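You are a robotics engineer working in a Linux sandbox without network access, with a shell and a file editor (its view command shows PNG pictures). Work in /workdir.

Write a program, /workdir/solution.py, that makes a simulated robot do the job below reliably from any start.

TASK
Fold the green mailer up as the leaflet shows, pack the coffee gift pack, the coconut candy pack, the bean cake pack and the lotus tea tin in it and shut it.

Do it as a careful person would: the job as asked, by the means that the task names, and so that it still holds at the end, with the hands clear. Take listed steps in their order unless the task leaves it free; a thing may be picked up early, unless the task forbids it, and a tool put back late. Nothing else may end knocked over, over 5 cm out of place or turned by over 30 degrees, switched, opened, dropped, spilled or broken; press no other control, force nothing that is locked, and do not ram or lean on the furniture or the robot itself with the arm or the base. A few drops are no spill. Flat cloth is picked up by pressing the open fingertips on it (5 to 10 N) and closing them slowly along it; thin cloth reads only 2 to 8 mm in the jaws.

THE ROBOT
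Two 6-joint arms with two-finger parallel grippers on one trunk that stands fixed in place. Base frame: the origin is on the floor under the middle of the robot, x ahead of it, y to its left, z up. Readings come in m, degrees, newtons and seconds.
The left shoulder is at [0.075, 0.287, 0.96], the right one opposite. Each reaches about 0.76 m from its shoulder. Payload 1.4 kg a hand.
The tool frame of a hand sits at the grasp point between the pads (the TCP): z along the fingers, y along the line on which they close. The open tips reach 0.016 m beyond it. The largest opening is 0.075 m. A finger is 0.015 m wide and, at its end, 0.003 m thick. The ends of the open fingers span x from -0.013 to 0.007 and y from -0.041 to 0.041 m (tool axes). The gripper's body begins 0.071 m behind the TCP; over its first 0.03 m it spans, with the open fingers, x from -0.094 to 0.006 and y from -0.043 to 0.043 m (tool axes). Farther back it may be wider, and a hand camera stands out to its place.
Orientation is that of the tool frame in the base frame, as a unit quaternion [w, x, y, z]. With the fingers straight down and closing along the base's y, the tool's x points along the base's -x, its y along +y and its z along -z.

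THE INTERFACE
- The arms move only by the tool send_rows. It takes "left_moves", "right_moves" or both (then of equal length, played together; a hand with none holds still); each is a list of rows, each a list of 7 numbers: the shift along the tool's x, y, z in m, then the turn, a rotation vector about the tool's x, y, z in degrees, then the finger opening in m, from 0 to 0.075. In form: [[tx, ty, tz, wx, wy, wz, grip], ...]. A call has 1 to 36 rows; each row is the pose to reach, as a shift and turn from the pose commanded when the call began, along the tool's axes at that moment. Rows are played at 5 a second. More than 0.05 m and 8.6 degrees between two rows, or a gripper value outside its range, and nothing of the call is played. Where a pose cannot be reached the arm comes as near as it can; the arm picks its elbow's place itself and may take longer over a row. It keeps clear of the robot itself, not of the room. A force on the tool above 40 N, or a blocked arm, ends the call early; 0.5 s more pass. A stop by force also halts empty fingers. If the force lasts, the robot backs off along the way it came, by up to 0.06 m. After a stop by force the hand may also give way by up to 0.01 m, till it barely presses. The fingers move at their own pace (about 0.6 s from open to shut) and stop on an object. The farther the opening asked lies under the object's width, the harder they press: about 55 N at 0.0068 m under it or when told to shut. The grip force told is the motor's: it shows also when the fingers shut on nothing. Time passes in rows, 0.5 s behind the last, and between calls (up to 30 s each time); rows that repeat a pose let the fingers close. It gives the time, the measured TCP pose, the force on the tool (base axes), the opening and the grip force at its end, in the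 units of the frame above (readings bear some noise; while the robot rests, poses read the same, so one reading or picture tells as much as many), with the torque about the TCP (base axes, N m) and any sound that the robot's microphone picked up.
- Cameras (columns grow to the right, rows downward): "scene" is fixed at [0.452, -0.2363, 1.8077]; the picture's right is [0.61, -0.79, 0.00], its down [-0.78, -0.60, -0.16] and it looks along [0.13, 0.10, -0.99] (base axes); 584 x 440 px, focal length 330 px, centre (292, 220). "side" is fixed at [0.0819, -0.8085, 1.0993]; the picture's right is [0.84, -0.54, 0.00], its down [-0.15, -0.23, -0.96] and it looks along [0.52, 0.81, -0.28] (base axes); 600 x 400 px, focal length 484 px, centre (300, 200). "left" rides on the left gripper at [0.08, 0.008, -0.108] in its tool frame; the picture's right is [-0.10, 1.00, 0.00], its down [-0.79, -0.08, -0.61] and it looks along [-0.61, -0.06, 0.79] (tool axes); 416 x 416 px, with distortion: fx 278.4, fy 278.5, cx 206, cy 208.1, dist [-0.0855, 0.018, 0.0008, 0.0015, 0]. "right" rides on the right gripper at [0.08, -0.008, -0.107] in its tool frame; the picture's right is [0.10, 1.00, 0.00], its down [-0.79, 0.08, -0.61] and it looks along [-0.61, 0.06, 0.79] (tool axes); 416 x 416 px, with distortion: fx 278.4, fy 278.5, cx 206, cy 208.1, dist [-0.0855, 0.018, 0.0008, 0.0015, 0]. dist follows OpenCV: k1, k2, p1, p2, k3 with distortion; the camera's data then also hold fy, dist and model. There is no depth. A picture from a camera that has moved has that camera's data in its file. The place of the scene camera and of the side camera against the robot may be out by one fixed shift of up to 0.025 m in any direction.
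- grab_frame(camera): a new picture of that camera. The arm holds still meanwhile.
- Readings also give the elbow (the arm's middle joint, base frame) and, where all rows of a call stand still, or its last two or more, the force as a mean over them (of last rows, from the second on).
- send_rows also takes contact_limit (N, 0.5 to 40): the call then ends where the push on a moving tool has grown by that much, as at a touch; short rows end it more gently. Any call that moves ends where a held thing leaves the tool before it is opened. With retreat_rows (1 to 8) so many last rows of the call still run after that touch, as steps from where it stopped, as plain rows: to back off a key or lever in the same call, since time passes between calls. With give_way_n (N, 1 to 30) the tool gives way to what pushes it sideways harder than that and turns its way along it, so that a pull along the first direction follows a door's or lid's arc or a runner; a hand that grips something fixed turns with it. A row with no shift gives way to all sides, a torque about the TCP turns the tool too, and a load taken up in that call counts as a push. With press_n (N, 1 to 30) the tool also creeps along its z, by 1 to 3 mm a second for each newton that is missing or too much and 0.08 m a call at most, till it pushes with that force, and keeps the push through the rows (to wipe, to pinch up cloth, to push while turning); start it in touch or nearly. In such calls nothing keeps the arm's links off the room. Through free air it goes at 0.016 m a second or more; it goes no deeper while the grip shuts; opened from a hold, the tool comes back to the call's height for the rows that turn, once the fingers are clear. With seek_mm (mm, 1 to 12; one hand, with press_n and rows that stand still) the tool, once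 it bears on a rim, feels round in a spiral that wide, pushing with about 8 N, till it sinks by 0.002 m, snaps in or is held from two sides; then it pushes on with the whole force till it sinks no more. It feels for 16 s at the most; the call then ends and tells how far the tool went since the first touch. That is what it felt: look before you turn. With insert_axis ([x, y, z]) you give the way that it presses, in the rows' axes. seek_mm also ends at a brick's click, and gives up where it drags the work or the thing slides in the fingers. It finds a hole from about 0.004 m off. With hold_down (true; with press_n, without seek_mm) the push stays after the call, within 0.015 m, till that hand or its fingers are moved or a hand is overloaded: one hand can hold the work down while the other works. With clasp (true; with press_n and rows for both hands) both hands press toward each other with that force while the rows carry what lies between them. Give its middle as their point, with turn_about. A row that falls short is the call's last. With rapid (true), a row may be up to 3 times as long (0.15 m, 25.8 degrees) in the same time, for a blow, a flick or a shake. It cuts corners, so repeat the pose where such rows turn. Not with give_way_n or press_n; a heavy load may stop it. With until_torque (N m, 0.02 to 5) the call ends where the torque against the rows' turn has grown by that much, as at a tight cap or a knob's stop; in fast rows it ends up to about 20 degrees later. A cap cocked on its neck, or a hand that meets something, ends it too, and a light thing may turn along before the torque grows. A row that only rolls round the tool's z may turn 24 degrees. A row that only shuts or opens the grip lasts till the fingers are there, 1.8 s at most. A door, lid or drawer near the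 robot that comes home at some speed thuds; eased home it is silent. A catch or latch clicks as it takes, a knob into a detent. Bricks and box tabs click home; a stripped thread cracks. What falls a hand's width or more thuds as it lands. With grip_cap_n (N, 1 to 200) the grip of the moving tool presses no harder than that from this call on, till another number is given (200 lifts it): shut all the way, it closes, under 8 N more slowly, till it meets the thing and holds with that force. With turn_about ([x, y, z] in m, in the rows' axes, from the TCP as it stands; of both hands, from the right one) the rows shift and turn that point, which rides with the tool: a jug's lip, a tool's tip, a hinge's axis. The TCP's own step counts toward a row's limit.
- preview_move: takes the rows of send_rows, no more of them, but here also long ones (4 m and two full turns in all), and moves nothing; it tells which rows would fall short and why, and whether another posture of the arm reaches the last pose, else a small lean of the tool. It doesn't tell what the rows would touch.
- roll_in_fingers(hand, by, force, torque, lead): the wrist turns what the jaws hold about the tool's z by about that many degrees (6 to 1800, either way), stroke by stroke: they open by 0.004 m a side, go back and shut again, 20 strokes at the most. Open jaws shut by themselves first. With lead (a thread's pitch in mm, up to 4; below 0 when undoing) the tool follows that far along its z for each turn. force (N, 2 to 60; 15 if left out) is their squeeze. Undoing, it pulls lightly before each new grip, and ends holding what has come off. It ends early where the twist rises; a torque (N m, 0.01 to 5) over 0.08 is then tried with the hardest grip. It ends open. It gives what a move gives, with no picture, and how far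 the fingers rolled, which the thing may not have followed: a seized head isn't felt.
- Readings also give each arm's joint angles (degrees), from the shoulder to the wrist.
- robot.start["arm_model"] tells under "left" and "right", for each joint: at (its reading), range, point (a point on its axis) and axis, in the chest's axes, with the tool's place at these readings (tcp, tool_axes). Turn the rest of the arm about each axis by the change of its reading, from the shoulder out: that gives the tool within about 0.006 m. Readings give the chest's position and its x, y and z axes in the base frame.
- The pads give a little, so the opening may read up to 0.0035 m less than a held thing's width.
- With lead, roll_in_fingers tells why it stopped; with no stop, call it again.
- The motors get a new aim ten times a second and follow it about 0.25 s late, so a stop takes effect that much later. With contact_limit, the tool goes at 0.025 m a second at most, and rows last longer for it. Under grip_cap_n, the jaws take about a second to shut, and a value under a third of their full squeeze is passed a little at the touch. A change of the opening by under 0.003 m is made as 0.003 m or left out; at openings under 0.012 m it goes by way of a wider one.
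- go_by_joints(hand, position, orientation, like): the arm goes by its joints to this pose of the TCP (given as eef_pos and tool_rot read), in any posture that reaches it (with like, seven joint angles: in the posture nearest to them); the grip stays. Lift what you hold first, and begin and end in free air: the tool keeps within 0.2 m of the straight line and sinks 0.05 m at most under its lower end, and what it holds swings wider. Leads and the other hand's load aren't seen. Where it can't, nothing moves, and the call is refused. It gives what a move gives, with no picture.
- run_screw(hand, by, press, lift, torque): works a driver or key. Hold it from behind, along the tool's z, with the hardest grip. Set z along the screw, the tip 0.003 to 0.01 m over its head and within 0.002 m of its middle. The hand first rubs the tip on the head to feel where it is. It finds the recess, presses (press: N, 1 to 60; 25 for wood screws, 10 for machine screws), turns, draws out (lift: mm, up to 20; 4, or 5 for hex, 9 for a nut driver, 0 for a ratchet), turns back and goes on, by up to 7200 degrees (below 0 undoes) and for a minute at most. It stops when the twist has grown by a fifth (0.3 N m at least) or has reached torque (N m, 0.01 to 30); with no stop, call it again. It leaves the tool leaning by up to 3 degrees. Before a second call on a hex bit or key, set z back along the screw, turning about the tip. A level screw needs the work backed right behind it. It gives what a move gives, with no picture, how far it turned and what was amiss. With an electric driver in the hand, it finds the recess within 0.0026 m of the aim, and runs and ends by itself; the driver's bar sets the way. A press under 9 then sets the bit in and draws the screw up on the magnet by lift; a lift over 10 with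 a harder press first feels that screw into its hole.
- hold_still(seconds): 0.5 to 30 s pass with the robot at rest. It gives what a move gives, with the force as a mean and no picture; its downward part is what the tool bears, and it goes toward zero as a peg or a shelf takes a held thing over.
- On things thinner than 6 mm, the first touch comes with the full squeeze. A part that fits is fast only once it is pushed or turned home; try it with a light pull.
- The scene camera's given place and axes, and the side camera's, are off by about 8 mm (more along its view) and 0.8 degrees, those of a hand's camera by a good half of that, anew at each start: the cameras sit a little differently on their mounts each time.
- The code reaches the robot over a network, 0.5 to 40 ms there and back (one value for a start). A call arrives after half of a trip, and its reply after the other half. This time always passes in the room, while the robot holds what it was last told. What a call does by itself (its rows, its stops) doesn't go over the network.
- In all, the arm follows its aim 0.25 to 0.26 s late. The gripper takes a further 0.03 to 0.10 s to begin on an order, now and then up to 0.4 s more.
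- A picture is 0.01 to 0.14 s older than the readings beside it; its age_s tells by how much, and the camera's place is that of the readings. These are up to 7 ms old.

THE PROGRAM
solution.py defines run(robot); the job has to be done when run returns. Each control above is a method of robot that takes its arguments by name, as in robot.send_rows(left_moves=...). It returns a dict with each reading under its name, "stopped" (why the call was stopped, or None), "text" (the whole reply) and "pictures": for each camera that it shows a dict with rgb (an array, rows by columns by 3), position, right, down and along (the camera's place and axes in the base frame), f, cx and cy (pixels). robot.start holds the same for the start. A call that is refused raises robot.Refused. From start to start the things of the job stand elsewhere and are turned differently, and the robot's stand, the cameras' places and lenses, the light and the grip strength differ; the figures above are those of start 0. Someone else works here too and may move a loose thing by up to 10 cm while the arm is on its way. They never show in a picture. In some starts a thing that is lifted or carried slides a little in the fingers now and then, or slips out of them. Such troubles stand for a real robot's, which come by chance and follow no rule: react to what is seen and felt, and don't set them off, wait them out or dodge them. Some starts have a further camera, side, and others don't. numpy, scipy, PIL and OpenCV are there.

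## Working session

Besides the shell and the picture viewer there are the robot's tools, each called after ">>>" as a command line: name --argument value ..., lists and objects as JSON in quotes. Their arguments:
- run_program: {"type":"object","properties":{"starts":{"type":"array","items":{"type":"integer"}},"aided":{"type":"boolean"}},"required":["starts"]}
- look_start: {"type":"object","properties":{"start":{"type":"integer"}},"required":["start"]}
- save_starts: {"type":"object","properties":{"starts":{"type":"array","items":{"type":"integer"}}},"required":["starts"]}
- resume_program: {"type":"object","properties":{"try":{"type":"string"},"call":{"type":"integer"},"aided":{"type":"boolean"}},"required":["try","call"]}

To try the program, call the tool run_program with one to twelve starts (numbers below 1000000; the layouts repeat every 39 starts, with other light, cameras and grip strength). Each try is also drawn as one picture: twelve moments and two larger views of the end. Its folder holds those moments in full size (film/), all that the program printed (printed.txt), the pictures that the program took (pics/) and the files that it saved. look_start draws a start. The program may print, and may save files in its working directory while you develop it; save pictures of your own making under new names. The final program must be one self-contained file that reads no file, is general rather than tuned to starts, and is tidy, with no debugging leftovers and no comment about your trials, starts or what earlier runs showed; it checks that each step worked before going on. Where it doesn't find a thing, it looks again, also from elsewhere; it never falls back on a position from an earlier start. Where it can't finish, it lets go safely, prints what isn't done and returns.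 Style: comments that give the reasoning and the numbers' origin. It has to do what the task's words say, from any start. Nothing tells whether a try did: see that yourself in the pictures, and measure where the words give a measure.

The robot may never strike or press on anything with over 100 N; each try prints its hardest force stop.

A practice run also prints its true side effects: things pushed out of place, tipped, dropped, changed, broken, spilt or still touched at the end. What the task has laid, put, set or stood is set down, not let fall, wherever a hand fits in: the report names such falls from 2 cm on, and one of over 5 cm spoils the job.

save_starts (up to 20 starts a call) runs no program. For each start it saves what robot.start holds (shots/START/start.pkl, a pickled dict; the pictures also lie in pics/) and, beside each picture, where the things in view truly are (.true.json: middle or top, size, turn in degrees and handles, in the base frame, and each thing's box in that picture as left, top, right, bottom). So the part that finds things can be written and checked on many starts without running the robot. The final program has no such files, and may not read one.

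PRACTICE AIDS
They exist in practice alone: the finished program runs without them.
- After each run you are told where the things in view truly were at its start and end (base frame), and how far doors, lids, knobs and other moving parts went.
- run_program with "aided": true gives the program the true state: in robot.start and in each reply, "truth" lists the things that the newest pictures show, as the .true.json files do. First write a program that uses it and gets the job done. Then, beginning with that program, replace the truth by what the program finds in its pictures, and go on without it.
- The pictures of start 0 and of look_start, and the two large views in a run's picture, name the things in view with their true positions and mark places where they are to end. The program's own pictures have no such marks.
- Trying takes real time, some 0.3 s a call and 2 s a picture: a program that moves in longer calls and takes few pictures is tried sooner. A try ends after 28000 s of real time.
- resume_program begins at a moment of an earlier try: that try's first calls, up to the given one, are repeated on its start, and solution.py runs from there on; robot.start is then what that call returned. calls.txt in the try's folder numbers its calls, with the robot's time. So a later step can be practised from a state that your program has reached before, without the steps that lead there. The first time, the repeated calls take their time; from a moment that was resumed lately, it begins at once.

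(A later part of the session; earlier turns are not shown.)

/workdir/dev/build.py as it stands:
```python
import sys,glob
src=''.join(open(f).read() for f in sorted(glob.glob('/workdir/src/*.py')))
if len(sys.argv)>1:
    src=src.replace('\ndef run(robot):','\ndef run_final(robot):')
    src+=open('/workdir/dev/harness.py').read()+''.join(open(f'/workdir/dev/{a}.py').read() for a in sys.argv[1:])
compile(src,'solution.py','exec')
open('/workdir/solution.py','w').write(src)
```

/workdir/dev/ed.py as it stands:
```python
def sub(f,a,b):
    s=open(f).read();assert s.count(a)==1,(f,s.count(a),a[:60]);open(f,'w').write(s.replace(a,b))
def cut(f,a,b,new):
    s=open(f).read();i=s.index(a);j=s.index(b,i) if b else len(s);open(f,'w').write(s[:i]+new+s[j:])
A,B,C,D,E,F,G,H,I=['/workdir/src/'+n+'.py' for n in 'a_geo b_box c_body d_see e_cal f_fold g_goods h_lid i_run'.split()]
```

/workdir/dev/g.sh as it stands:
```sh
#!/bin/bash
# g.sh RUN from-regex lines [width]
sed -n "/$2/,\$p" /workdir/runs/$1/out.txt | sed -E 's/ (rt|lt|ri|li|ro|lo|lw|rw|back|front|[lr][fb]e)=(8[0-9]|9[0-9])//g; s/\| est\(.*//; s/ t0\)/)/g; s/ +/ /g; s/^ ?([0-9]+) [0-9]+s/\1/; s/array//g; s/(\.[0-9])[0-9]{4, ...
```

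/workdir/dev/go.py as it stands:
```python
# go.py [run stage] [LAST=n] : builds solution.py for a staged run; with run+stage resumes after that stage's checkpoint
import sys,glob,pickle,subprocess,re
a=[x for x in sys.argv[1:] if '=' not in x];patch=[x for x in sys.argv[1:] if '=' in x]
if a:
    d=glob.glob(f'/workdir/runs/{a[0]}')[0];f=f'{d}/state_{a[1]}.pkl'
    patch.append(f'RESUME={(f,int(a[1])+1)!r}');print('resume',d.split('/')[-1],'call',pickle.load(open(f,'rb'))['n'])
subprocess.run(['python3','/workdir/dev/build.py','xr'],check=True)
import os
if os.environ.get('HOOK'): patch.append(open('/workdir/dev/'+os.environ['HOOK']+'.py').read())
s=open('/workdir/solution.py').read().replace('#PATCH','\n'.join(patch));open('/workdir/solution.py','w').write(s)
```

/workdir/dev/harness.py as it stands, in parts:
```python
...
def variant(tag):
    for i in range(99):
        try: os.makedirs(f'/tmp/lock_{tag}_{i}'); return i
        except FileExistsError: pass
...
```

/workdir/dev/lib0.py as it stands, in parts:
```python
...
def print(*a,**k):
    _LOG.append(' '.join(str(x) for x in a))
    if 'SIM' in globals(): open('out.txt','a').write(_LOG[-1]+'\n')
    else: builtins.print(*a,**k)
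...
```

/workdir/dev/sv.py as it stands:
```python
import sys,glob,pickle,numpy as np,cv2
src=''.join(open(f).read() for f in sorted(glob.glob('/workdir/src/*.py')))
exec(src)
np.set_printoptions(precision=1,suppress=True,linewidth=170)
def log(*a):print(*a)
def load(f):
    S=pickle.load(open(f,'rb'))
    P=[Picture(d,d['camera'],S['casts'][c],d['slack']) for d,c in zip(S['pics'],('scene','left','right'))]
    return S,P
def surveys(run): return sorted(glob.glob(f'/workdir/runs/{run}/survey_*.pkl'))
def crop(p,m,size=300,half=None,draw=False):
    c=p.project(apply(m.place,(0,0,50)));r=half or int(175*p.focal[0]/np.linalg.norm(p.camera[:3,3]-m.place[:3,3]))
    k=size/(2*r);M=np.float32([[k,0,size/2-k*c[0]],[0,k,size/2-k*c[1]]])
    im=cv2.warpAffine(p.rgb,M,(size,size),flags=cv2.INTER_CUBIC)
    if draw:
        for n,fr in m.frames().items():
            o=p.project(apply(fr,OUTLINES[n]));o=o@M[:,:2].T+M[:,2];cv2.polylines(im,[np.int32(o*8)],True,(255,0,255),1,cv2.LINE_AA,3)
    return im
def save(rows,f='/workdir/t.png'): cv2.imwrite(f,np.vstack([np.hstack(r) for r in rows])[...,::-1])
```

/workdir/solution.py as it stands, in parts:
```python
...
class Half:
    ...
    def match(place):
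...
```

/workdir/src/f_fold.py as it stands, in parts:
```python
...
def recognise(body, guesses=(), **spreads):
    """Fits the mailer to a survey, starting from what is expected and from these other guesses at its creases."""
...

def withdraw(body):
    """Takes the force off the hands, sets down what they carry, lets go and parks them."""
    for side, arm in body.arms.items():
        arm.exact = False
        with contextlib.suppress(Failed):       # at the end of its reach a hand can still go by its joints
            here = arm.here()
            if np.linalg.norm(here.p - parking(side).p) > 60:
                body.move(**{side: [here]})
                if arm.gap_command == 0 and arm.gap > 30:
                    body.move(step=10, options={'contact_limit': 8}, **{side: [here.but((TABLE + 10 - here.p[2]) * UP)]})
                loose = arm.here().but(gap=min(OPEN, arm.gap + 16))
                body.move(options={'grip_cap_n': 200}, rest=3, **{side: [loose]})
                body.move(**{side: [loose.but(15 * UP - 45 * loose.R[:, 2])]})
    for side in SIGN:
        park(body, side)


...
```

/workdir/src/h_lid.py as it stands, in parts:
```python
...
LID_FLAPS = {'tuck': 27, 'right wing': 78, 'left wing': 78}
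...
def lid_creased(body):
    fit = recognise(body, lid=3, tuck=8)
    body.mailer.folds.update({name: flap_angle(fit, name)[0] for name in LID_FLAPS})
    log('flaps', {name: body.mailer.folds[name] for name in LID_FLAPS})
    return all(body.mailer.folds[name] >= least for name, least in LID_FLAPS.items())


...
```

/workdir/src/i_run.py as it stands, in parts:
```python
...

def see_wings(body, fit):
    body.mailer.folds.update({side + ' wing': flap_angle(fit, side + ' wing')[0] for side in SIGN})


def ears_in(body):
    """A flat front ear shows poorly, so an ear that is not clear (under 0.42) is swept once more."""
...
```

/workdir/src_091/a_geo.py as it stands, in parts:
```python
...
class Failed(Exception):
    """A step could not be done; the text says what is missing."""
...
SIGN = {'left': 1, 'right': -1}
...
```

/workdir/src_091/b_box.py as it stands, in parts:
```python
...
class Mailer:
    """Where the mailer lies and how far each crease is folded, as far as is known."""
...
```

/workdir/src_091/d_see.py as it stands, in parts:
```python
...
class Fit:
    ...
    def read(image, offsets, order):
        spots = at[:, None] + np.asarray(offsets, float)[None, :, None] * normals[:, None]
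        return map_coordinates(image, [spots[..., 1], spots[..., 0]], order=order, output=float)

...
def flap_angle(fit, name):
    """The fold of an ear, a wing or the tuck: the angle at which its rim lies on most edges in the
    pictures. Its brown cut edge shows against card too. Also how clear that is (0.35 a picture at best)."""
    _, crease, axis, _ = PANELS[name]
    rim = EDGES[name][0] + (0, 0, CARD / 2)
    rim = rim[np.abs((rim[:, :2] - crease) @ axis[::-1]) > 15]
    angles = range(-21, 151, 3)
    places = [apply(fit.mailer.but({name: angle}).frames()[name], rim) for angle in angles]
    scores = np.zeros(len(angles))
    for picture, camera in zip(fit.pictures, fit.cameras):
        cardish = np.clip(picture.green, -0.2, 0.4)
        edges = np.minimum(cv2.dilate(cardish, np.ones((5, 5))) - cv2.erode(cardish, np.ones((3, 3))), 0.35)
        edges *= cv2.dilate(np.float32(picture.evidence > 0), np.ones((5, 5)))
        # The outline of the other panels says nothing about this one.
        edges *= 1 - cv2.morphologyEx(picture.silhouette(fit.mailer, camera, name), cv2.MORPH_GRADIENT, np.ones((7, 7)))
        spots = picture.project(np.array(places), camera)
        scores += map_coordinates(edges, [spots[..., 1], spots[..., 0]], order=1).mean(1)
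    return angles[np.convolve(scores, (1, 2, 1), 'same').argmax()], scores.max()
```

```bash
cd /workdir; for r in runs/09[012]_*; do awk -v r=$r '/raised/{f=1} f&&/^observe/&&$4>20{printf "%s:%s ",r,$4}' $r/out.txt; done; echo; cat > dev/sab.py <<'E'
def hook(b):
    real = globals()['check']; todo = list(TAGS)
    def check2(tag='', *a):
        real(tag, *a)
        if todo and tag.startswith(todo[0]):
            todo.pop(0); raise Failed('sabotage ' + tag)
    globals()['check'] = check2
E
HOOK=sab python3 dev/go.py 092_start37 4 "TAGS=['tuck 60','wing 90','handed','bend 55']"
```

```text
resume 092_start37 call 369
```

>>> resume_program --try "092_start37" --call 369 --aided true

```text
start 37: the program ran to its end; ended at 1071 s after 278 calls; force stops 0; side effects: none; picture: runs/096_start37/film.png
truly, at the start (base frame, m): green mailer middle [0.353, -0.019, 0.721], turned -92.0 degrees; coffee gift pack middle [0.332, 0.286, 0.731], turned -69.0 degrees; green mailer inside top [0.357, -0.019, 0.723], turned -92.0 degrees; coconut candy pack middle [0.347, -0.377, 0.729], turned -59.0 degrees; bean cake pack middle [0.464, 0.262, 0.729], turned -72.0 degrees; lotus tea tin middle [0.426, -0.322, 0.73], turned 24.0 degrees; green mailer right inner wall middle [0.346, -0.216, 0.721], turned to 0.0 degrees (shut 90.0, open 0.0); green mailer right wall top middle [0.348, -0.184, 0.721], turned to 0.0 degrees (shut 90.0, open 0.0); green mailer right back ear middle [0.433, -0.147, 0.721], turned to 0.0 degrees (shut 90.0, open 0.0); green mailer right outer wall middle [0.349, -0.152, 0.721], turned to -0.0 degrees (shut 90.0, open 0.0); green mailer right lid wing middle [0.52, -0.138, 0.721], turned to 0.0 degrees (shut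 90.0, open 0.0); green mailer left front ear middle [0.274, 0.109, 0.721], turned to -0.0 degrees (shut 90.0, open 0.0); green mailer right front ear middle [0.265, -0.141, 0.721], turned to -0.0 degrees (shut 90.0, open 0.0); green mailer front wall middle [0.268, -0.016, 0.721], turned to 0.0 degrees (shut 90.0, open 0.0); green mailer left outer wall middle [0.358, 0.113, 0.721], turned to -0.0 degrees (shut 90.0, open 0.0); green mailer left wall top middle [0.359, 0.146, 0.721], turned to 0.0 degrees (shut 90.0, open 0.0)
truly, at the end (base frame, m): green mailer middle [0.371, 0.01, 0.721], turned -88.0 degrees; coffee gift pack middle [0.378, 0.073, 0.734], turned -3.0 degrees; green mailer inside top [0.375, 0.01, 0.723], turned -88.0 degrees; coconut candy pack middle [0.384, -0.05, 0.732], turned 7.0 degrees; bean cake pack middle [0.355, 0.008, 0.732], turned -86.0 degrees; lotus tea tin middle [0.399, 0.01, 0.733], turned 26.0 degrees; green mailer left wall top middle [0.367, 0.11, 0.78], turned to 82.0 degrees (shut 90.0, open 0.0); green mailer right wall top middle [0.376, -0.09, 0.78], turned to 87.4 degrees (shut 90.0, open 0.0); green mailer left front ear middle [0.335, 0.109, 0.75], turned to 89.5 degrees (shut 90.0, open 0.0); green mailer right front ear middle [0.344, -0.091, 0.75], turned to 89.5 degrees (shut 90.0, open 0.0); green mailer left lid wing middle [0.368, 0.102, 0.756], turned to 89.8 degrees (shut 90.0, open 0.0); green mailer left outer wall middle [0.367, 0.114, 0.751], turned to 89.6 degrees (shut 90.0, open 0.0); green mailer left inner wall middle [0.367, 0.106, 0.752], turned to 97.2 degrees (shut 90.0, open 0.0); green mailer right lid wing middle [0.376, -0.082, 0.756], turned to 89.5 degrees (shut 90.0, open 0.0); green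 mailer right outer wall middle [0.376, -0.093, 0.751], turned to 89.5 degrees (shut 90.0, open 0.0); green mailer right inner wall middle [0.375, -0.086, 0.751], turned to 91.8 degrees (shut 90.0, open 0.0)
truly, parts that move: green mailer right inner wall turns from 90 (shut) to 0 (open) degrees: 0 at the start, 0 to 119.1 on the way, 91.8 at the end; green mailer right wall top turns from 90 (shut) to 0 (open) degrees: 0 at the start, 0 to 98.1 on the way, 87.4 at the end; green mailer right back ear turns from 90 (shut) to 0 (open) degrees: 0 at the start, -20.7 to 168 on the way, 89.5 at the end; green mailer right outer wall turns from 90 (shut) to 0 (open) degrees: -0 at the start, -0 to 90.5 on the way, 89.5 at the end; green mailer right lid wing turns from 90 (shut) to 0 (open) degrees: 0 at the start, -1.3 to 169.3 on the way, 89.5 at the end; green mailer left front ear turns from 90 (shut) to 0 (open) degrees: -0 at the start, -11.3 to 168.7 on the way, 89.5 at the end; green mailer right front ear turns from 90 (shut) to 0 (open) degrees: -0 at the start, -28.3 to 169 on the way, 89.5 at the end; green mailer front wall turns from 90 (shut) to 0 (open) degrees: 0 at the start, 0 to 149.7 on the way, 89.1 at the end
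Setback: sabotage tuck 60.
Setback: sabotage wing 90 gap 44.8.
Setback: sabotage handed.
Setback: sabotage bend 55 100 e[-0.   1.2] f[ 3.6 -2.1] gap 52.
```

```bash
cd /workdir; dev/g.sh 096_start37 '.' 150 170 | grep -vE " (wing|tuck) [0-9]+ |bend (5[0347]|6)" | sed -E 's/(coff|coco|bean|lotu)\([^)]*\) ?//g'
```

```text
fits -0:1131/16 -0:1124/16
385 middle | l[-99 159 266] r[ -98 -159 268] | rw=-1 lw=-2 tf=-1 box(389 4 0 y1) 
SETBACK sabotage tuck 60
fits 4,19:936/17 4,19:936/16
flaps {'tuck': 21, 'right wing': 3, 'left wing': 3}
fits 4:1405/1 4:1401/1
428 middle | l[-98 158 268] r[ -97 -160 268] | rw=-1 tf=18 box(385 6 0 y1) 
443 tuck | l[ 59 70 115] r[ 45 -116 207] | lw=1 lid=2 rw=-1 tf=47 box(389 7 0 y0) 
446 at wing | l[ 59 70 115] r[ 84 -118 115] | lw=1 rw=-1 lid=1 tf=47 box(389 7 0 y0) 
fits 3,48:1330/72 3,48:1300/74
flaps {'tuck': 48, 'right wing': 51, 'left wing': 3}
fits 3:1228/13 3:1227/13
483 middle | l[-100 157 268] r[ -96 -161 269] | rw=48 lw=1 tf=47 box(389 5 0 y1) 
490 at wing | l[ 54 72 115] r[ 84 -119 115] | lw=1 rw=48 lid=-1 tf=47 box(388 5 0 y2) 
500 wing | l[ 56 72 116] r[ 17 -144 116] | tf=43 box(388 5 1 y1) 
fits 0,45:1238/18 0,45:1234/18
flaps {'tuck': 45, 'right wing': 90, 'left wing': 3}
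515 at wing | l[ 82 116 117] r[ 40 -66 183] | tf=49 lid=1 box(389 5 0 y1) 
525 wing | l[ 19 143 116] r[ 39 -69 183] | tf=49 box(389 3 0 y1) 
fits 3,48:1260/18 3,48:1261/18
flaps {'tuck': 132, 'right wing': 90, 'left wing': 93}
534 == wings and tuck folded | l[-104 157 269] r[-101 -159 270] | tf=47 box(389 3 0 y1) 
 est {'lid': 3, 'tuck': 132, 'left wing': 93}
537 landed | l[ 15 12 133] r[-101 -159 270] | tf=56 box(389 3 0 y1) 
539 handed | l[ 17 8 125] r[-101 -159 270] | tf=67 lid=4 box(389 3 0 y1) 
SETBACK sabotage handed
fits 32,54:902/368 32,53:904/373 3,48:1280/17 4,48:1282/17 3,48:1278/15 32,55:904/367 85,75:688/342 85,84:906/197
564 landed | l[-23 8 181] r[-10 -67 170] | tf=42 lid=22 box(387 2 0 y1) 
567 handed | l[-60 8 132] r[ -12 -128 168] | tf=67 lid=41 box(387 2 0 y1) 
570 stop | l[-60 8 131] r[66 26 5] | tf=67 lid=42 box(387 2 0 y1) 
584 bend 55 100 e[-0. 1.2] f[ 3.6 -2.1] gap 52 | l[-52 11 85] r[66 26 5] | tf=101 lid=57 box(392 3 0 y-1) 
SETBACK sabotage bend 55 100 e[-0. 1.2] f[ 3.6 -2.1] gap 52
fits 35,54:1150/4 35,54:1151/4 4,44:865/435 35,54:1163/5 35,54:1163/5 35,54:1150/4 35,54:1153/5 87,85:850/247
604 landed | l[-59 14 138] r[ -93 -160 268] | tf=58 lid=41 box(379 6 0 y2) 
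606 handed | l[-66 13 121] r[ -93 -160 268] | tf=62 lid=48 box(379 6 0 y2) 
609 stop | l[-66 13 121] r[65 28 5] | tf=62 lid=48 box(379 6 0 y2) 
623 bend 55 100 e[1.2 0.9] f[ 2.7 -0.7] gap 52 | l[-53 14 85] r[65 28 5] | tf=102 lid=55 box(380 6 0 y2) 
636 pressed | l[-11 15 62] r[65 28 5] | lid=91 tf=88 box(371 10 0 y2) 
fits 88,87:1298/0 91,85:1124/0 4,42:994/355 32,48:1024/378 57,57:872/189 60,56:873/193 85,68:979/163 91,85:1124/0
647 == lid shut | l[-91 155 268] r[-100 -163 270] | box(371 10 0 y2) 
 est {'tuck': 87, 'left wing': 93}
end: calls 647 pics 84 clock 1069.4 real 628
```

```bash
cd /workdir; grep -h "^flaps" runs/09[0125]_*/out.txt | sed -E "s/[^0-9 -]//g" | tr -s ' ' | tr '\n' ';'; echo; python3 - <<'E'
exec(open('/workdir/dev/ed.py').read())
sub(H,'''    fit = recognise(body, lid=3, tuck=8)
    body.mailer.folds.update({name: flap_angle(fit, name)[0] for name in LID_FLAPS})
''','''    see_wings(body, recognise(body, [{'tuck': tuck} for tuck in (0, 25, 50)], lid=3, tuck=8))
''')
sub(I,'''def see_wings(body, fit):
    body.mailer.folds.update({side + ' wing': flap_angle(fit, side + ' wing')[0] for side in SIGN})


''','')
sub(F,'''def withdraw(body):''','''def see_wings(body, fit):
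    body.mailer.folds.update({side + ' wing': flap_angle(fit, side + ' wing')[0] for side in SIGN})


def withdraw(body):''')
sub(D,"The fold of an ear, a wing or the tuck:","The fold of an ear or a wing:")
E
cat > dev/s6.py <<'E'
exec(open('/workdir/dev/sv.py').read())
from multiprocessing import Pool
class B: pass
def one(f):
    global survey,log
    cv2.setNumThreads(1);log=lambda *a:None
    S,P=load(f);t=S['true_folds'];F=S['folds']
    if len(P)<3 or F['lid']>20 or F['left inner']<50 or F['right inner']<50 or 'tuck' not in t: return
    b=B();b.mailer=Mailer(S['place'],F);survey=lambda body:P
    lid_creased(b);e=[b.mailer.folds[k]-t.get(k,np.nan) for k in ('lid','tuck','left wing','right wing')]
    return f[14:],e,t['tuck']
R=[r for r in Pool(4).map(one,sorted(glob.glob('/workdir/runs/09[0-6]*_start*/survey*'))) if r]
E=np.array([r[1] for r in R]);print(len(R),np.nanmin(E,0),np.nanmax(E,0))
for r in R:
    if np.nanmax(np.abs(r[1]))>8: print(r[0],np.array(r[1]),r[2])
E
python3 dev/s6.py
```

```text
 36 90 3; 39 90 93; 42 90 3; 42 90 90; 39 93 3; 42 93 93; 42 93 3; 42 90 99; 36 90 3; 42 90 90; 42 93 3; 42 93 90; 39 93 3; 42 93 90; 39 90 3; 39 90 96; 42 90 0; 42 90 93; 42 90 3; 39 90 93; 39 90 3; 39 90 93; 39 93 3; 39 93 90; 33 93 3; 39 93 93; 42 93 3; 42 93 90; 39 87 3; 39 87 90; 36 93 0; 42 93 93; 39 93 3; 39 93 93; 39 90 3; 45 90 90; 39 90 3; 39 90 90; 39 90 3; 42 90 93; 39 90 3; 39 90 90; 39 93 3; 39 93 96;Traceback (most recent call last):
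  File "/workdir/dev/s6.py", line 13, in <module>
    E=np.array([r[1] for r in R]);print(len(R),np.nanmin(E,0),np.nanmax(E,0))
                                               ~~~~~~~~~^^^^^
    res = np.fmin.reduce(a, axis=axis, out=out, **kwargs)
ValueError: zero-size array to reduction operation fmin which has no identity
```

```bash
cd /workdir; sed -i "s/t=S\['true_folds'\];/t=S['true_folds'];t={k.replace(' flap',''):v for k,v in t.items()};/" dev/s6.py; python3 dev/s6.py
```

```text
98 [-0.9 -0.6 -0.1 -0.7] [3.2 6.  5.3 5.6]
```

```bash
cd /workdir; cat > dev/sab.py <<'E'
def hook(b):
    real = globals()['check']; todo = list(TAGS if isinstance(TAGS[0], str) else TAGS[variant(KEY) % len(TAGS)])
    def check2(tag='', *a):
        real(tag, *a)
        if todo and re.match(todo[0], tag):
            todo.pop(0); raise Failed('sabotage ' + tag)
    globals()['check'] = check2
E
HOOK=sab python3 dev/go.py LAST=3 "KEY='w1'" "TAGS=[['wing','over','tipped','stroke','tipped','rolled gap'],['raised','gripped','rolled','ear','under','.* over'],['under','back','opened','.* up','first side','.* over']]"
```

```text
(no output)
```

>>> run_program --starts '[25,31,34]' --aided true

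```text
start 25: the program ran to its end; ended at 352 s after 220 calls; force stops 0; side effects: none; picture: runs/097_start25/film.png
truly, at the start (base frame, m): green mailer middle [0.361, -0.042, 0.721], turned -90.0 degrees; coffee gift pack middle [0.338, 0.303, 0.731], turned -105.0 degrees; green mailer inside top [0.365, -0.042, 0.723], turned -90.0 degrees; coconut candy pack middle [0.315, -0.357, 0.729], turned -117.0 degrees; bean cake pack middle [0.455, 0.288, 0.729], turned -66.0 degrees; lotus tea tin middle [0.456, -0.33, 0.73], turned 25.0 degrees; green mailer left front ear middle [0.277, 0.083, 0.721], turned to -0.0 degrees (shut 90.0, open 0.0); green mailer left outer wall middle [0.361, 0.091, 0.721], turned to -0.0 degrees (shut 90.0, open 0.0); green mailer front wall middle [0.275, -0.042, 0.721], turned to 0.0 degrees (shut 90.0, open 0.0); green mailer left wall top middle [0.361, 0.123, 0.721], turned to 0.0 degrees (shut 90.0, open 0.0); green mailer left inner wall middle [0.361, 0.155, 0.721], turned to 0.0 degrees (shut 90.0, open 0.0); green mailer right front ear middle [0.277, -0.166, 0.721], turned to -0.0 degrees (shut 90.0, open 0.0); green mailer right outer wall middle [0.361, -0.174, 0.721], turned to -0.0 degrees (shut 90.0, open 0.0); green mailer right wall top middle [0.361, -0.206, 0.721], turned to 0.0 degrees (shut 90.0, open 0.0); green mailer right inner wall middle [0.361, -0.238, 0.721], turned to 0.0 degrees (shut 90.0, open 0.0); green mailer left back ear middle [0.445, 0.083, 0.721], turned to 0.0 degrees (shut 90.0, open 0.0)
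truly, at the end (base frame, m): green mailer middle [0.515, 0.004, 0.721], turned -94.0 degrees; coffee gift pack middle [0.308, 0.29, 0.731], turned -94.0 degrees; green mailer inside top [0.519, 0.003, 0.723], turned -94.0 degrees; coconut candy pack middle [0.315, -0.357, 0.729], turned -117.0 degrees; bean cake pack middle [0.454, 0.375, 0.729], turned -92.0 degrees; lotus tea tin middle [0.456, -0.33, 0.73], turned 25.0 degrees; green mailer right front ear middle [0.43, -0.116, 0.74], turned to 0.2 degrees (shut 90.0, open 0.0); green mailer left front ear middle [0.446, 0.133, 0.74], turned to 1.0 degrees (shut 90.0, open 0.0); green mailer front wall middle [0.437, 0.009, 0.74], turned to 40.5 degrees (shut 90.0, open 0.0); green mailer right wall top middle [0.505, -0.161, 0.722], turned to -0.0 degrees (shut 90.0, open 0.0); green mailer right inner wall middle [0.503, -0.193, 0.722], turned to -0.0 degrees (shut 90.0, open 0.0); green mailer right outer wall middle [0.507, -0.129, 0.722], turned to 0.0 degrees (shut 90.0, open 0.0); green mailer right lid wing middle [0.609, -0.116, 0.826], turned to -0.8 degrees (shut 90.0, open 0.0); green mailer left wall top middle [0.526, 0.168, 0.722], turned to -0.2 degrees (shut 90.0, open 0.0); green mailer left outer wall middle [0.524, 0.136, 0.722], turned to 0.2 degrees (shut 90.0, open 0.0); green mailer left inner wall middle [0.528, 0.2, 0.722], turned to -0.1 degrees (shut 90.0, open 0.0)
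truly, parts that move: green mailer left front ear turns from 90 (shut) to 0 (open) degrees: -0 at the start, -0 to 1.3 on the way, 1 at the end; green mailer left outer wall turns from 90 (shut) to 0 (open) degrees: -0 at the start, -0.6 to 0.7 on the way, 0.2 at the end; green mailer front wall turns from 90 (shut) to 0 (open) degrees: 0 at the start, 0 to 105.6 on the way, 40.5 at the end; green mailer left wall top turns from 90 (shut) to 0 (open) degrees: 0 at the start, -0.3 to 0 on the way, -0.2 at the end; green mailer left inner wall turns from 90 (shut) to 0 (open) degrees: 0 at the start, -0.2 to 0 on the way, -0.1 at the end; green mailer right front ear turns from 90 (shut) to 0 (open) degrees: -0 at the start, -1.5 to 0.9 on the way, 0.2 at the end; green mailer right outer wall turns from 90 (shut) to 0 (open) degrees: -0 at the start, -0 to 0.1 on the way, 0 at the end; green mailer right wall top turns from 90 (shut) to 0 (open) degrees: 0 at the start, 0 to 0 on the way, -0 at the end
Setback: sabotage wing.
Setback: sabotage over.
Setback: sabotage tipped 71.

start 31: the program ran to its end; ended at 429 s after 267 calls; force stops 0; side effects: none; picture: runs/097_start31/film.png
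truly, at the start (base frame, m): green mailer middle [0.291, -0.066, 0.721], turned -74.0 degrees; coffee gift pack middle [0.288, 0.28, 0.731], turned -55.0 degrees; green mailer inside top [0.295, -0.065, 0.723], turned -74.0 degrees; coconut candy pack middle [0.27, -0.349, 0.729], turned -111.0 degrees; bean cake pack middle [0.405, 0.275, 0.729], turned -104.0 degrees; lotus tea tin middle [0.407, -0.334, 0.73], turned 9.0 degrees; green mailer right wall top middle [0.335, -0.225, 0.721], turned to 0.0 degrees (shut 90.0, open 0.0); green mailer right inner wall middle [0.344, -0.256, 0.721], turned to 0.0 degrees (shut 90.0, open 0.0); green mailer right outer wall middle [0.327, -0.194, 0.721], turned to -0.0 degrees (shut 90.0, open 0.0); green mailer left outer wall middle [0.256, 0.061, 0.721], turned to -0.0 degrees (shut 90.0, open 0.0); green mailer right front ear middle [0.243, -0.209, 0.721], turned to -0.0 degrees (shut 90.0, open 0.0); green mailer left wall top middle [0.247, 0.093, 0.721], turned to 0.0 degrees (shut 90.0, open 0.0); green mailer left inner wall middle [0.238, 0.123, 0.721], turned to 0.0 degrees (shut 90.0, open 0.0); green mailer left back ear middle [0.339, 0.077, 0.721], turned to 0.0 degrees (shut 90.0, open 0.0); green mailer right back ear middle [0.406, -0.164, 0.721], turned to 0.0 degrees (shut 90.0, open 0.0); green mailer left front ear middle [0.177, 0.032, 0.721], turned to -0.0 degrees (shut 90.0, open 0.0)
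truly, at the end (base frame, m): green mailer middle [0.454, -0.018, 0.721], turned -75.0 degrees; coffee gift pack middle [0.288, 0.28, 0.731], turned -55.0 degrees; green mailer inside top [0.458, -0.017, 0.723], turned -75.0 degrees; coconut candy pack middle [0.27, -0.349, 0.729], turned -111.0 degrees; bean cake pack middle [0.405, 0.275, 0.729], turned -104.0 degrees; lotus tea tin middle [0.407, -0.334, 0.73], turned 9.0 degrees; green mailer left lid wing middle [0.482, 0.107, 0.835], turned to 5.1 degrees (shut 90.0, open 0.0); green mailer tuck flap middle [0.518, -0.001, 0.914], turned to -1.2 degrees (shut 90.0, open 0.0); green mailer left front ear middle [0.36, 0.085, 0.749], turned to -11.1 degrees (shut 90.0, open 0.0); green mailer right front ear middle [0.425, -0.155, 0.749], turned to -11.1 degrees (shut 90.0, open 0.0); green mailer right lid wing middle [0.543, -0.111, 0.835], turned to 0.1 degrees (shut 90.0, open 0.0); green mailer left inner wall middle [0.402, 0.172, 0.722], turned to 0.0 degrees (shut 90.0, open 0.0); green mailer lid middle [0.514, -0.002, 0.834], turned to 0.4 degrees (shut 90.0, open 0.0); green mailer left wall top middle [0.411, 0.141, 0.722], turned to 0.1 degrees (shut 90.0, open 0.0); green mailer left back ear middle [0.482, 0.118, 0.749], turned to -12.0 degrees (shut 90.0, open 0.0); green mailer left outer wall middle [0.419, 0.11, 0.722], turned to 0.4 degrees (shut 90.0, open 0.0)
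truly, parts that move: green mailer right wall top turns from 90 (shut) to 0 (open) degrees: 0 at the start, 0 to 0.2 on the way, 0.2 at the end; green mailer right inner wall turns from 90 (shut) to 0 (open) degrees: 0 at the start, 0 to 0.1 on the way, 0.1 at the end; green mailer right outer wall turns from 90 (shut) to 0 (open) degrees: -0 at the start, -0.2 to 1 on the way, 0 at the end; green mailer left outer wall turns from 90 (shut) to 0 (open) degrees: -0 at the start, -1.3 to 0.8 on the way, 0.4 at the end; green mailer right front ear turns from 90 (shut) to 0 (open) degrees: -0 at the start, -27.3 to 1.3 on the way, -11.1 at the end; green mailer left wall top turns from 90 (shut) to 0 (open) degrees: 0 at the start, 0 to 0.2 on the way, 0.1 at the end; green mailer left inner wall turns from 90 (shut) to 0 (open) degrees: 0 at the start, 0 to 0.1 on the way, 0 at the end; green mailer left back ear turns from 90 (shut) to 0 (open) degrees: 0 at the start, -27 to 0.2 on the way, -12 at the end
Setback: sabotage under.
Setback: sabotage back.
Setback: sabotage opened.

start 34: the program ran to its end; ended at 868 s after 526 calls; force stops 0; side effects: none; picture: runs/097_start34/film.png
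truly, at the start (base frame, m): green mailer middle [0.356, 0.096, 0.721], turned -112.0 degrees; coffee gift pack middle [0.33, 0.369, 0.731], turned -81.0 degrees; green mailer inside top [0.36, 0.094, 0.723], turned -112.0 degrees; coconut candy pack middle [0.306, -0.323, 0.729], turned -132.0 degrees; bean cake pack middle [0.456, 0.366, 0.729], turned -100.0 degrees; lotus tea tin middle [0.446, -0.293, 0.73], turned -19.0 degrees; green mailer left outer wall middle [0.406, 0.219, 0.721], turned to -0.0 degrees (shut 90.0, open 0.0); green mailer right inner wall middle [0.283, -0.087, 0.721], turned to 0.0 degrees (shut 90.0, open 0.0); green mailer right wall top middle [0.295, -0.057, 0.721], turned to 0.0 degrees (shut 90.0, open 0.0); green mailer right outer wall middle [0.307, -0.027, 0.721], turned to -0.0 degrees (shut 90.0, open 0.0); green mailer left wall top middle [0.418, 0.249, 0.721], turned to 0.0 degrees (shut 90.0, open 0.0); green mailer left front ear middle [0.325, 0.243, 0.721], turned to -0.0 degrees (shut 90.0, open 0.0); green mailer right back ear middle [0.388, -0.052, 0.721], turned to 0.0 degrees (shut 90.0, open 0.0); green mailer left inner wall middle [0.43, 0.278, 0.721], turned to 0.0 degrees (shut 90.0, open 0.0); green mailer left back ear middle [0.481, 0.18, 0.721], turned to 0.0 degrees (shut 90.0, open 0.0); green mailer front wall middle [0.277, 0.127, 0.721], turned to 0.0 degrees (shut 90.0, open 0.0)
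truly, at the end (base frame, m): green mailer middle [0.397, 0.034, 0.721], turned -92.0 degrees; coffee gift pack middle [0.33, 0.369, 0.731], turned -81.0 degrees; green mailer inside top [0.401, 0.034, 0.723], turned -92.0 degrees; coconut candy pack middle [0.306, -0.323, 0.729], turned -132.0 degrees; bean cake pack middle [0.456, 0.366, 0.729], turned -100.0 degrees; lotus tea tin middle [0.442, -0.315, 0.73], turned -20.0 degrees; green mailer right lid wing middle [0.456, -0.081, 0.835], turned to 8.6 degrees (shut 90.0, open 0.0); green mailer left lid wing middle [0.47, 0.145, 0.835], turned to -2.2 degrees (shut 90.0, open 0.0); green mailer left inner wall middle [0.404, 0.194, 0.771], turned to 23.6 degrees (shut 90.0, open 0.0); green mailer tuck flap middle [0.471, 0.031, 0.914], turned to -0.9 degrees (shut 90.0, open 0.0); green mailer right front ear middle [0.359, -0.065, 0.751], turned to 87.4 degrees (shut 90.0, open 0.0); green mailer left front ear middle [0.368, 0.137, 0.751], turned to 86.5 degrees (shut 90.0, open 0.0); green mailer left wall top middle [0.404, 0.195, 0.74], turned to 55.5 degrees (shut 90.0, open 0.0); green mailer lid middle [0.464, 0.032, 0.834], turned to 1.3 degrees (shut 90.0, open 0.0); green mailer right back ear middle [0.428, -0.07, 0.751], turned to 83.1 degrees (shut 90.0, open 0.0); green mailer left back ear middle [0.436, 0.131, 0.752], turned to 93.5 degrees (shut 90.0, open 0.0)
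truly, parts that move: green mailer left outer wall turns from 90 (shut) to 0 (open) degrees: -0 at the start, -0.7 to 89.5 on the way, 15.1 at the end; green mailer right inner wall turns from 90 (shut) to 0 (open) degrees: 0 at the start, -0.3 to 0.5 on the way, 0.4 at the end; green mailer right wall top turns from 90 (shut) to 0 (open) degrees: 0 at the start, -1.2 to 1.1 on the way, 0.7 at the end; green mailer right outer wall turns from 90 (shut) to 0 (open) degrees: -0 at the start, -1.5 to 0.5 on the way, 0.2 at the end; green mailer left wall top turns from 90 (shut) to 0 (open) degrees: 0 at the start, 0 to 110.8 on the way, 55.5 at the end; green mailer left front ear turns from 90 (shut) to 0 (open) degrees: -0 at the start, -27.7 to 168.3 on the way, 86.5 at the end; green mailer right back ear turns from 90 (shut) to 0 (open) degrees: 0 at the start, -18.3 to 163.6 on the way, 83.1 at the end; green mailer left inner wall turns from 90 (shut) to 0 (open) degrees: 0 at the start, 0 to 54.8 on the way, 23.6 at the end
Setback: sabotage raised.
Setback: sabotage gripped.
Setback: sabotage rolled.
Setback: sabotage ear.
Setback: sabotage under.
Setback: sabotage left over.
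Setback: the tabs of the left side do not click.
Setback: the tabs of the left side do not click.
```

```bash
cd /workdir; dev/g.sh 097_start25 'wing' 60 150; echo ======; dev/g.sh 097_start31 'under' 70 150
```

```text
33 wing | l[178 155 49] r[178 -40 31] | lw=14 box(399 -25 1 y-1) 
SETBACK sabotage wing
fits 0,0,-1:998/14 0,0,-1:998/14 0,0,-1:998/14 0,1,-1:1000/15 0,56,-4:505/413 -0,77,2:490/352 2,82,2:482/365 84,82,1:281/683
goods {'coff': ([338., 298.]), 'coco': ([ 310., -360.]), 'bean': ([456., 284.]), 'lotu': ([ 450., -336.])} 256.0 -315.0
observe 402 1 0
62 edge y 135.4 z 5.3 | l[181 132 14] r[183 -40 8] | lw=25 box(402 -25 1 y-2) 
66 wing | l[179 155 55] r[179 -39 34] | lw=36 box(402 -25 1 y-2) 
72 under | l[179 87 5] r[ -8 -28 8] | lw=36 back=1 box(404 -25 0 y-2) 
74 raised | l[ 69 82 108] r[ -8 -29 8] | lw=27 lid=6 box(404 -25 0 y-2) 
confirm the lid was not caught 0 6782 6940
observe 347 0 4
83 over | l[-20 79 80] | lw=2 lbe=-1 back=135 box(401 -29 0 y0) 
SETBACK sabotage over
fits -2,134,2:93/924 4,136,0:111/793 0,6,4:383/460 0,37,2:401/446 -0,66,2:744/72 0,66,2:741/69 26,66,2:706/122 97,67,2:664/510
103 raised | l[ 62 76 111] r[ -8 -27 7] | lw=21 front=1 lid=1 lbe=-1 rbe=-1 box(332 5 0 y16) 
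confirm the lid was not caught 0 7894 7911
 !! 110 left hand out of reach, approa row 10 (row 10: the arm would meet the robot's body; short by 0.007 m and 5.0 degrees)
observe 299 0 4
112 over | l[-17 72 87] | lw=2 lid=-3 lbe=-1 back=132 front=1 box(330 4 2 y16 t1) 
122 press 151 | l[-23 73 79] r[ 22 -17 34] | back=141 lid=-14 lbe=-11 rbe=-11 box(329 4 1 y16) 
 !! 126 left hand out of reach, approa row 1 (row 1: the arm would meet the robot's body; short by 0.009 m and 4.0 degrees)
observe 138 8 20
129 back | l[48 96 72] | lw=13 lbe=-1 lfe=1 front=1 box(340 0 0 y19) 
confirm the floor does not tip up 0 2084 2380
observe 364 0 29
134 tipped 71 | l[122 106 28] | lw=15 back=70 lfe=1 front=1 box(388 22 54 y15 t70) 
SETBACK sabotage tipped 71
fits -1,71,-1:1060/35 -1,71,-1:1060/35 0,-1,0:459/458 0,4,8:238/652 0,52,-3:90/806 -0,88,5:71/769 72,97,-2:135/683 92,84,3:137/903
154 raised | l[-11 29 6] r[ 58 -75 111] | rfe=-1 front=1 back=70 box(388 22 54 y15 t71) 
confirm the lid was not caught 0 0 0
observe 66 233 85
163 over | r[-43 -82 48] | front=1 back=71 box(369 78 0 y-6) 
173 press 151 | l[-36 58 6] r[-43 -82 48] | back=71 lfe=1 box(368 78 0 y-6) 
observe 33 163 134
180 back | r[ 57 -73 112] | back=71 box(371 78 0 y-4) 
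confirm the floor does not tip up 3 7 10
observe 384 0 115
185 tipped 71 | r[137 -96 46] | back=70 box(421 78 54 y0 t70) 
189 gripped | l[ 4 19 147] r[137 -97 45] | lfe=1 back=70 box(421 78 54 y0 t70) 
192 landed | l[-56 16 44] r[ 76 -72 107] | lfe=1 back=62 box(408 11 0 y1) 
confirm the front wall was not caught 0 906 1969
197 rolled | l[-44 16 42] r[ 66 -85 67] | front=106 rw=-1 lfe=1 back=62 box(408 11 0 y1) 
199 opened | l[ 0 23 29] r[ 65 -85 67] | front=53 lfe=1 rw=-1 back=66 box(499 12 0 y-1) 
207 press 151 | l[30 36 4] r[ 65 -85 66] | front=40 lfe=1 rw=-1 box(530 5 0 y-8) 
211 reset | l[-69 19 91] r[ 2 -88 74] | front=40 lfe=1 back=67 rw=-1 box(515 4 0 y-4) 
fits 85,92,5:17/974 94,91,-1:37/886 0,1,4:86/973 0,38,3:102/882 0,66,-0:534/374 0,91,-1:30/872 45,91,-2:30/861 89,89,1:223/800 86,70,-4:631/484
 achieve(b,*step);G['show goods']=i>=4
 File "solution.py", line 2261, in achieve
 raise Failed('the step does not work out')
<run_path>.Failed: the step does not work out

end: calls 220 pics 65 clock 351.6 real 449
======
46 under | l[179 84 6] r[ -8 -28 8] | lw=22 back=2 box(409 -32 0 y0) 
SETBACK sabotage under
fits 0,0,-0:1009/14 0,0,-0:1007/14 0,0,-0:1007/14 0,1,-1:1010/12 0,59,-0:519/391 -0,81,2:492/376 2,81,3:488/369 88,80,4:298/883
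goods {'coff': ([286., 290.]), 'coco': ([ 262., -350.]), 'bean': ([394., 276.]), 'lotu': ([ 398., -334.])} 248.0 -313.0
observe 254 0 4
72 slid | l[13 71 30] r[ 11 -77 29] | rfe=1 box(402 -36 0 y0) 
observe 399 0 1
82 edge y 135.5 z 6.0 | l[181 133 13] r[181 -39 8] | lw=18 box(403 -36 1 y-1) 
86 wing | l[178 155 53] r[178 -39 33] | lw=35 box(404 -36 1 y-1) 
92 under | l[179 87 6] r[ -8 -29 8] | lw=35 front=1 rfe=1 back=1 box(406 -35 0 y-1) 
94 raised | l[ 69 81 110] r[ -8 -29 8] | lw=26 front=1 lid=6 rfe=1 box(406 -36 0 y-1) 
confirm the lid was not caught 0 6754 6754
observe 378 0 7
103 over | l[-21 77 80] | lw=3 lbe=-1 back=136 box(406 -39 0 y1) 
113 press 151 | l[-28 77 72] r[ 15 -19 32] | back=147 lid=-13 lbe=-24 rbe=-24 box(406 -39 0 y1) 
observe 267 3 7
120 back | l[ 56 79 115] | lw=13 lbe=-9 box(407 -45 0 y1) 
SETBACK sabotage back
fits -0,83,4:721/49 -0,83,4:721/49 0,-10,8:492/523 -0,48,0:496/441 0,58,-10:502/406 -0,83,4:720/49 2,83,4:719/49 88,83,4:527/486
140 raised | l[ 59 75 111] r[ -8 -27 8] | lw=13 lbe=-9 rfe=1 rbe=-9 box(409 -44 0 y1) 
confirm the lid was not caught 0 6776 6776
observe 381 0 2
149 over | l[-24 69 80] | lw=3 lid=-3 lbe=-9 back=138 box(407 -43 0 y1) 
159 press 151 | l[-29 70 73] r[ 13 -19 32] | lw=2 back=148 lid=-14 lbe=-27 rbe=-27 box(405 -42 0 y1) 
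observe 269 4 2
166 back | l[ 57 72 116] | lw=13 lbe=-11 box(407 -45 1 y1) 
confirm the floor does not tip up 0 3854 3854
observe 338 1 10
171 tipped 60 | l[148 75 49] | lw=13 lbe=-6 back=73 lo=-1 box(442 -45 54 y1 t60) 
175 gripped | l[149 75 49] r[-23 -20 135] | lw=13 front=4 lbe=-3 rfe=1 back=73 lo=-1 box(437 -45 51 y1 t60) 
178 landed | l[ 81 72 108] r[-56 -18 42] | lw=14 lbe=-8 rfe=1 box(408 -42 2 y0 t1) 
confirm the front wall was not caught 0 1234 2235
183 rolled | l[ 83 71 108] r[-46 -18 38] | lw=3 front=106 lid=-1 lbe=-8 rfe=1 back=76 rbe=-8 box(408 -42 0 y0) 
185 opened | l[ 83 71 108] r[-33 -21 33] | lw=3 front=129 back=77 lid=-2 lbe=-8 rbe=-8 box(409 -42 0 y1) 
SETBACK sabotage opened
fits 73,75,4:757/94 69,77,2:811/14 0,1,-3:296/747 0,35,0:309/674 0,77,3:604/273 0,77,2:608/271 68,77,2:811/14 69,77,2:811/14
206 raised | l[ 57 76 111] r[-186 -151 269] | lw=5 lbe=-8 front=68 box(438 -17 0 y18) 
confirm the lid was not caught 0 5580 5590
observe 332 0 4
214 over | l[-23 69 80] | lw=3 lid=-3 lbe=-9 front=68 back=138 box(446 -11 0 y14) 
224 press 151 | l[-28 71 72] r[ 17 -17 32] | lw=2 back=148 lid=-14 front=68 lbe=-27 rbe=-27 box(444 -11 0 y14) 
observe 265 4 2
231 back | l[ 58 71 116] | lw=5 lbe=-12 front=68 box(446 -11 0 y14) 
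236 gripped | l[ 84 73 109] r[-71 -19 43] | lw=5 front=68 lbe=-12 back=78 box(447 -11 1 y14) 
238 landed | l[ 83 73 109] r[-56 -20 45] | lw=5 lbe=-12 back=78 box(447 -10 0 y14) 
confirm the front wall was not caught 0 1364 2202
243 rolled | l[ 85 71 110] r[-44 -20 43] | lw=2 front=106 lbe=-12 back=75 rbe=-12 box(447 -10 0 y14) 
245 opened | l[ 85 71 110] r[-28 -23 33] | lw=2 front=135 back=75 lbe=-12 tf=-2 rbe=-12 box(447 -11 0 y15) 
253 press 151 | l[ 85 71 110] r[-23 -20 25] | lw=2 front=149 back=75 lbe=-12 rfe=-27 tf=-2 rbe=-12 box(448 -10 0 y15) 
257 reset | l[ 26 72 112] r[-83 -21 92] | lw=3 lid=3 lbe=-12 tf=-6 back=103 rfe=-11 lfe=-11 box(447 -10 2 y16 t1) 
fits 90,88,-0:725/53 86,87,2:898/37 0,7,-3:281/752 0,25,-6:278/742 0,54,-5:295/624 0,86,2:535/277 61,86,2:660/224 92,87,2:690/38
267 == front and back wall up | l[-60 191 270] r[-144 -116 271] | lw=5 tf=-1 lfe=-11 rfe=-11 lbe=-12 box(454 -18 0 y15) 
 check('== '+name,'scene');log(' est',{k:round(v) for k,v in b.mailer.folds.items() if v and abs(v-90)>2.5 and k[-3:] not in ('top','ner')});checkpoin
 File "solution.py", line 2390, in check2
 todo.pop(0); raise Failed('sabotage ' + tag)
<run_path>.Failed: sabotage == front and back wall up

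end: calls 267 pics 79 clock 427.4 real 676
```

```bash
cd /workdir && wc -l src/*.py && cat src/i_run.py
```

```text
   174 src/a_geo.py
    72 src/b_box.py
   317 src/c_body.py
   208 src/d_see.py
   139 src/e_cal.py
   578 src/f_fold.py
   473 src/g_goods.py
   193 src/h_lid.py
   122 src/i_run.py
  2276 total


# ---------------------------------------------------------------- the job

def halves(body):
    """The half of the hand that is farther from the mailer, and that of the nearer one."""
    return [Half(body, side) for side in sorted(SIGN, key=lambda side: SIGN[side] * body.mailer.place[1, 3])]


def work_place(y):
    """Nearer than this the hands meet the deck, and farther out the far one cannot reach."""
    return on_table(398 - abs(y) / 11, y, 0)


def lay_out(body):
    """Slides the blank square, midway between the goods on its left and on its right."""
    picture, y = body.look('scene'), body.mailer.place[1, 3]
    places = {name: spot(picture, name, *WORK_AREA, body.mailer) for name in SIZES}
    ends = [place[1, 3] + s * SIZES[name][0] / 2 for name, place in places.items() if place is not None for s in (-1, 1)]
    left = min([end for end in ends if end > y], default=y + 290)
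    right = max([end for end in ends if end < y], default=y - 290)
    log('goods', {k[:4]: None if v is None else v[:2, 3] for k, v in places.items()}, left, right)
    square_up(body, work_place(np.clip((left + right) / 2, -145, 145)))
    park(body)
    observe(body)


def raise_walls(body):
    if body.mailer.folds['back'] < 15:
        park(body)
        lay_out(body)
    far, _ = halves(body)
    body.station = work_place(body.mailer.place[1, 3])
    raise_lid(far)
    crease_back_wall(far)
    lift_front_wall(far)
    crease_front_wall(far)


def walls_stand(body):
    guesses = [{'floor': 0, 'lid': 0, 'front': front, 'back': back}
               for front, back in ((0, 0), (0, 30), (0, 58), (0, 85), (45, 85), (87, 85))]
    recognise(body, guesses, front=6, back=6, lid=5)
    return body.mailer.folds['front'] > 72 and body.mailer.folds['back'] > 68


def fold_ears(body):
    slide_box(body, body.station)
    for half in halves(body)[::-1]:
        ends = [end for end in (1, -1) if body.mailer.folds[EARS[half.side, end]] < 65]
        if ends:
            hold_wall(half)
            for end in ends:
                fold_ear(half, end)
            release_wall(half)


def ears_in(body):
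    """A flat front ear shows poorly, so an ear that is not clear (under 0.42) is swept once more."""
    fit = recognise(body, [{'back': back, 'lid': 0} for back in (62, 84)], front=5, back=5, lid=4)
    for name in EARS.values():
        angle, clarity = flap_angle(fit, name)
        log('  ', name, angle, '%.2f' % clarity)
        body.mailer.folds[name] = angle if clarity > 0.42 or body.round else 0
    see_wings(body, fit)
    return all(body.mailer.folds[name] >= 65 for name in EARS.values())


def close_sides(body):
    slide_box(body, body.station)
    for half in halves(body)[::-1]:
        if half.side not in body.locked:
            fold_side(half)


def sides_locked(body):
    guesses = [{'floor': 0, f'{side} outer': outer, f'{side} top': top, f'{side} inner': inner}
               for side in SIGN if side not in body.locked for outer, top, inner in ((0, 0, 0), (40, 0, 0), (45, 50, 60))]
    if not body.locked:
        guesses += [{'floor': 0, 'back': back, 'lid': 0} for back in (62, 72, 84)]
    see_wings(body, recognise(body, guesses, lid=3))
    return len(body.locked) == 2


# The leaflet's steps: a round of work, the look that tells whether the step is done, and the most rounds.
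STEPS = {'front and back wall up': (raise_walls, walls_stand, 4),
         'ears in': (fold_ears, ears_in, 4),
         'side walls locked': (close_sides, sides_locked, 4),
         'the four things packed': (pack, all_packed, 20),
         'wings and tuck folded': (crease_lid, lid_creased, 6),
         'lid shut': (shut_lid, lid_shut, 5)}


def achieve(body, work, done, rounds):
    """Works at a step till it is seen to be done. Each round starts from what the last look showed."""
    body.setbacks = 0
    for body.round in range(rounds):
        try:
            work(body)
        except Failed as setback:
            print(f'Setback: {setback}.')
            log('SETBACK', setback)
            body.setbacks += 1
            withdraw(body)
        if done(body):
            return
    raise Failed('the step does not work out')


def run(robot):
    body, left = Body(robot), list(STEPS)
    try:
        calibrate(body)
        for step in STEPS.values():
            achieve(body, *step)
            left.pop(0)
        park(body)
        print('The mailer is folded, packed and shut.')
    except Failed as failure:
        with contextlib.suppress(Failed):
            withdraw(body)
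        print(f'Stopped: {failure}. Not done: {", ".join(left) or "hands parked"}.')
```

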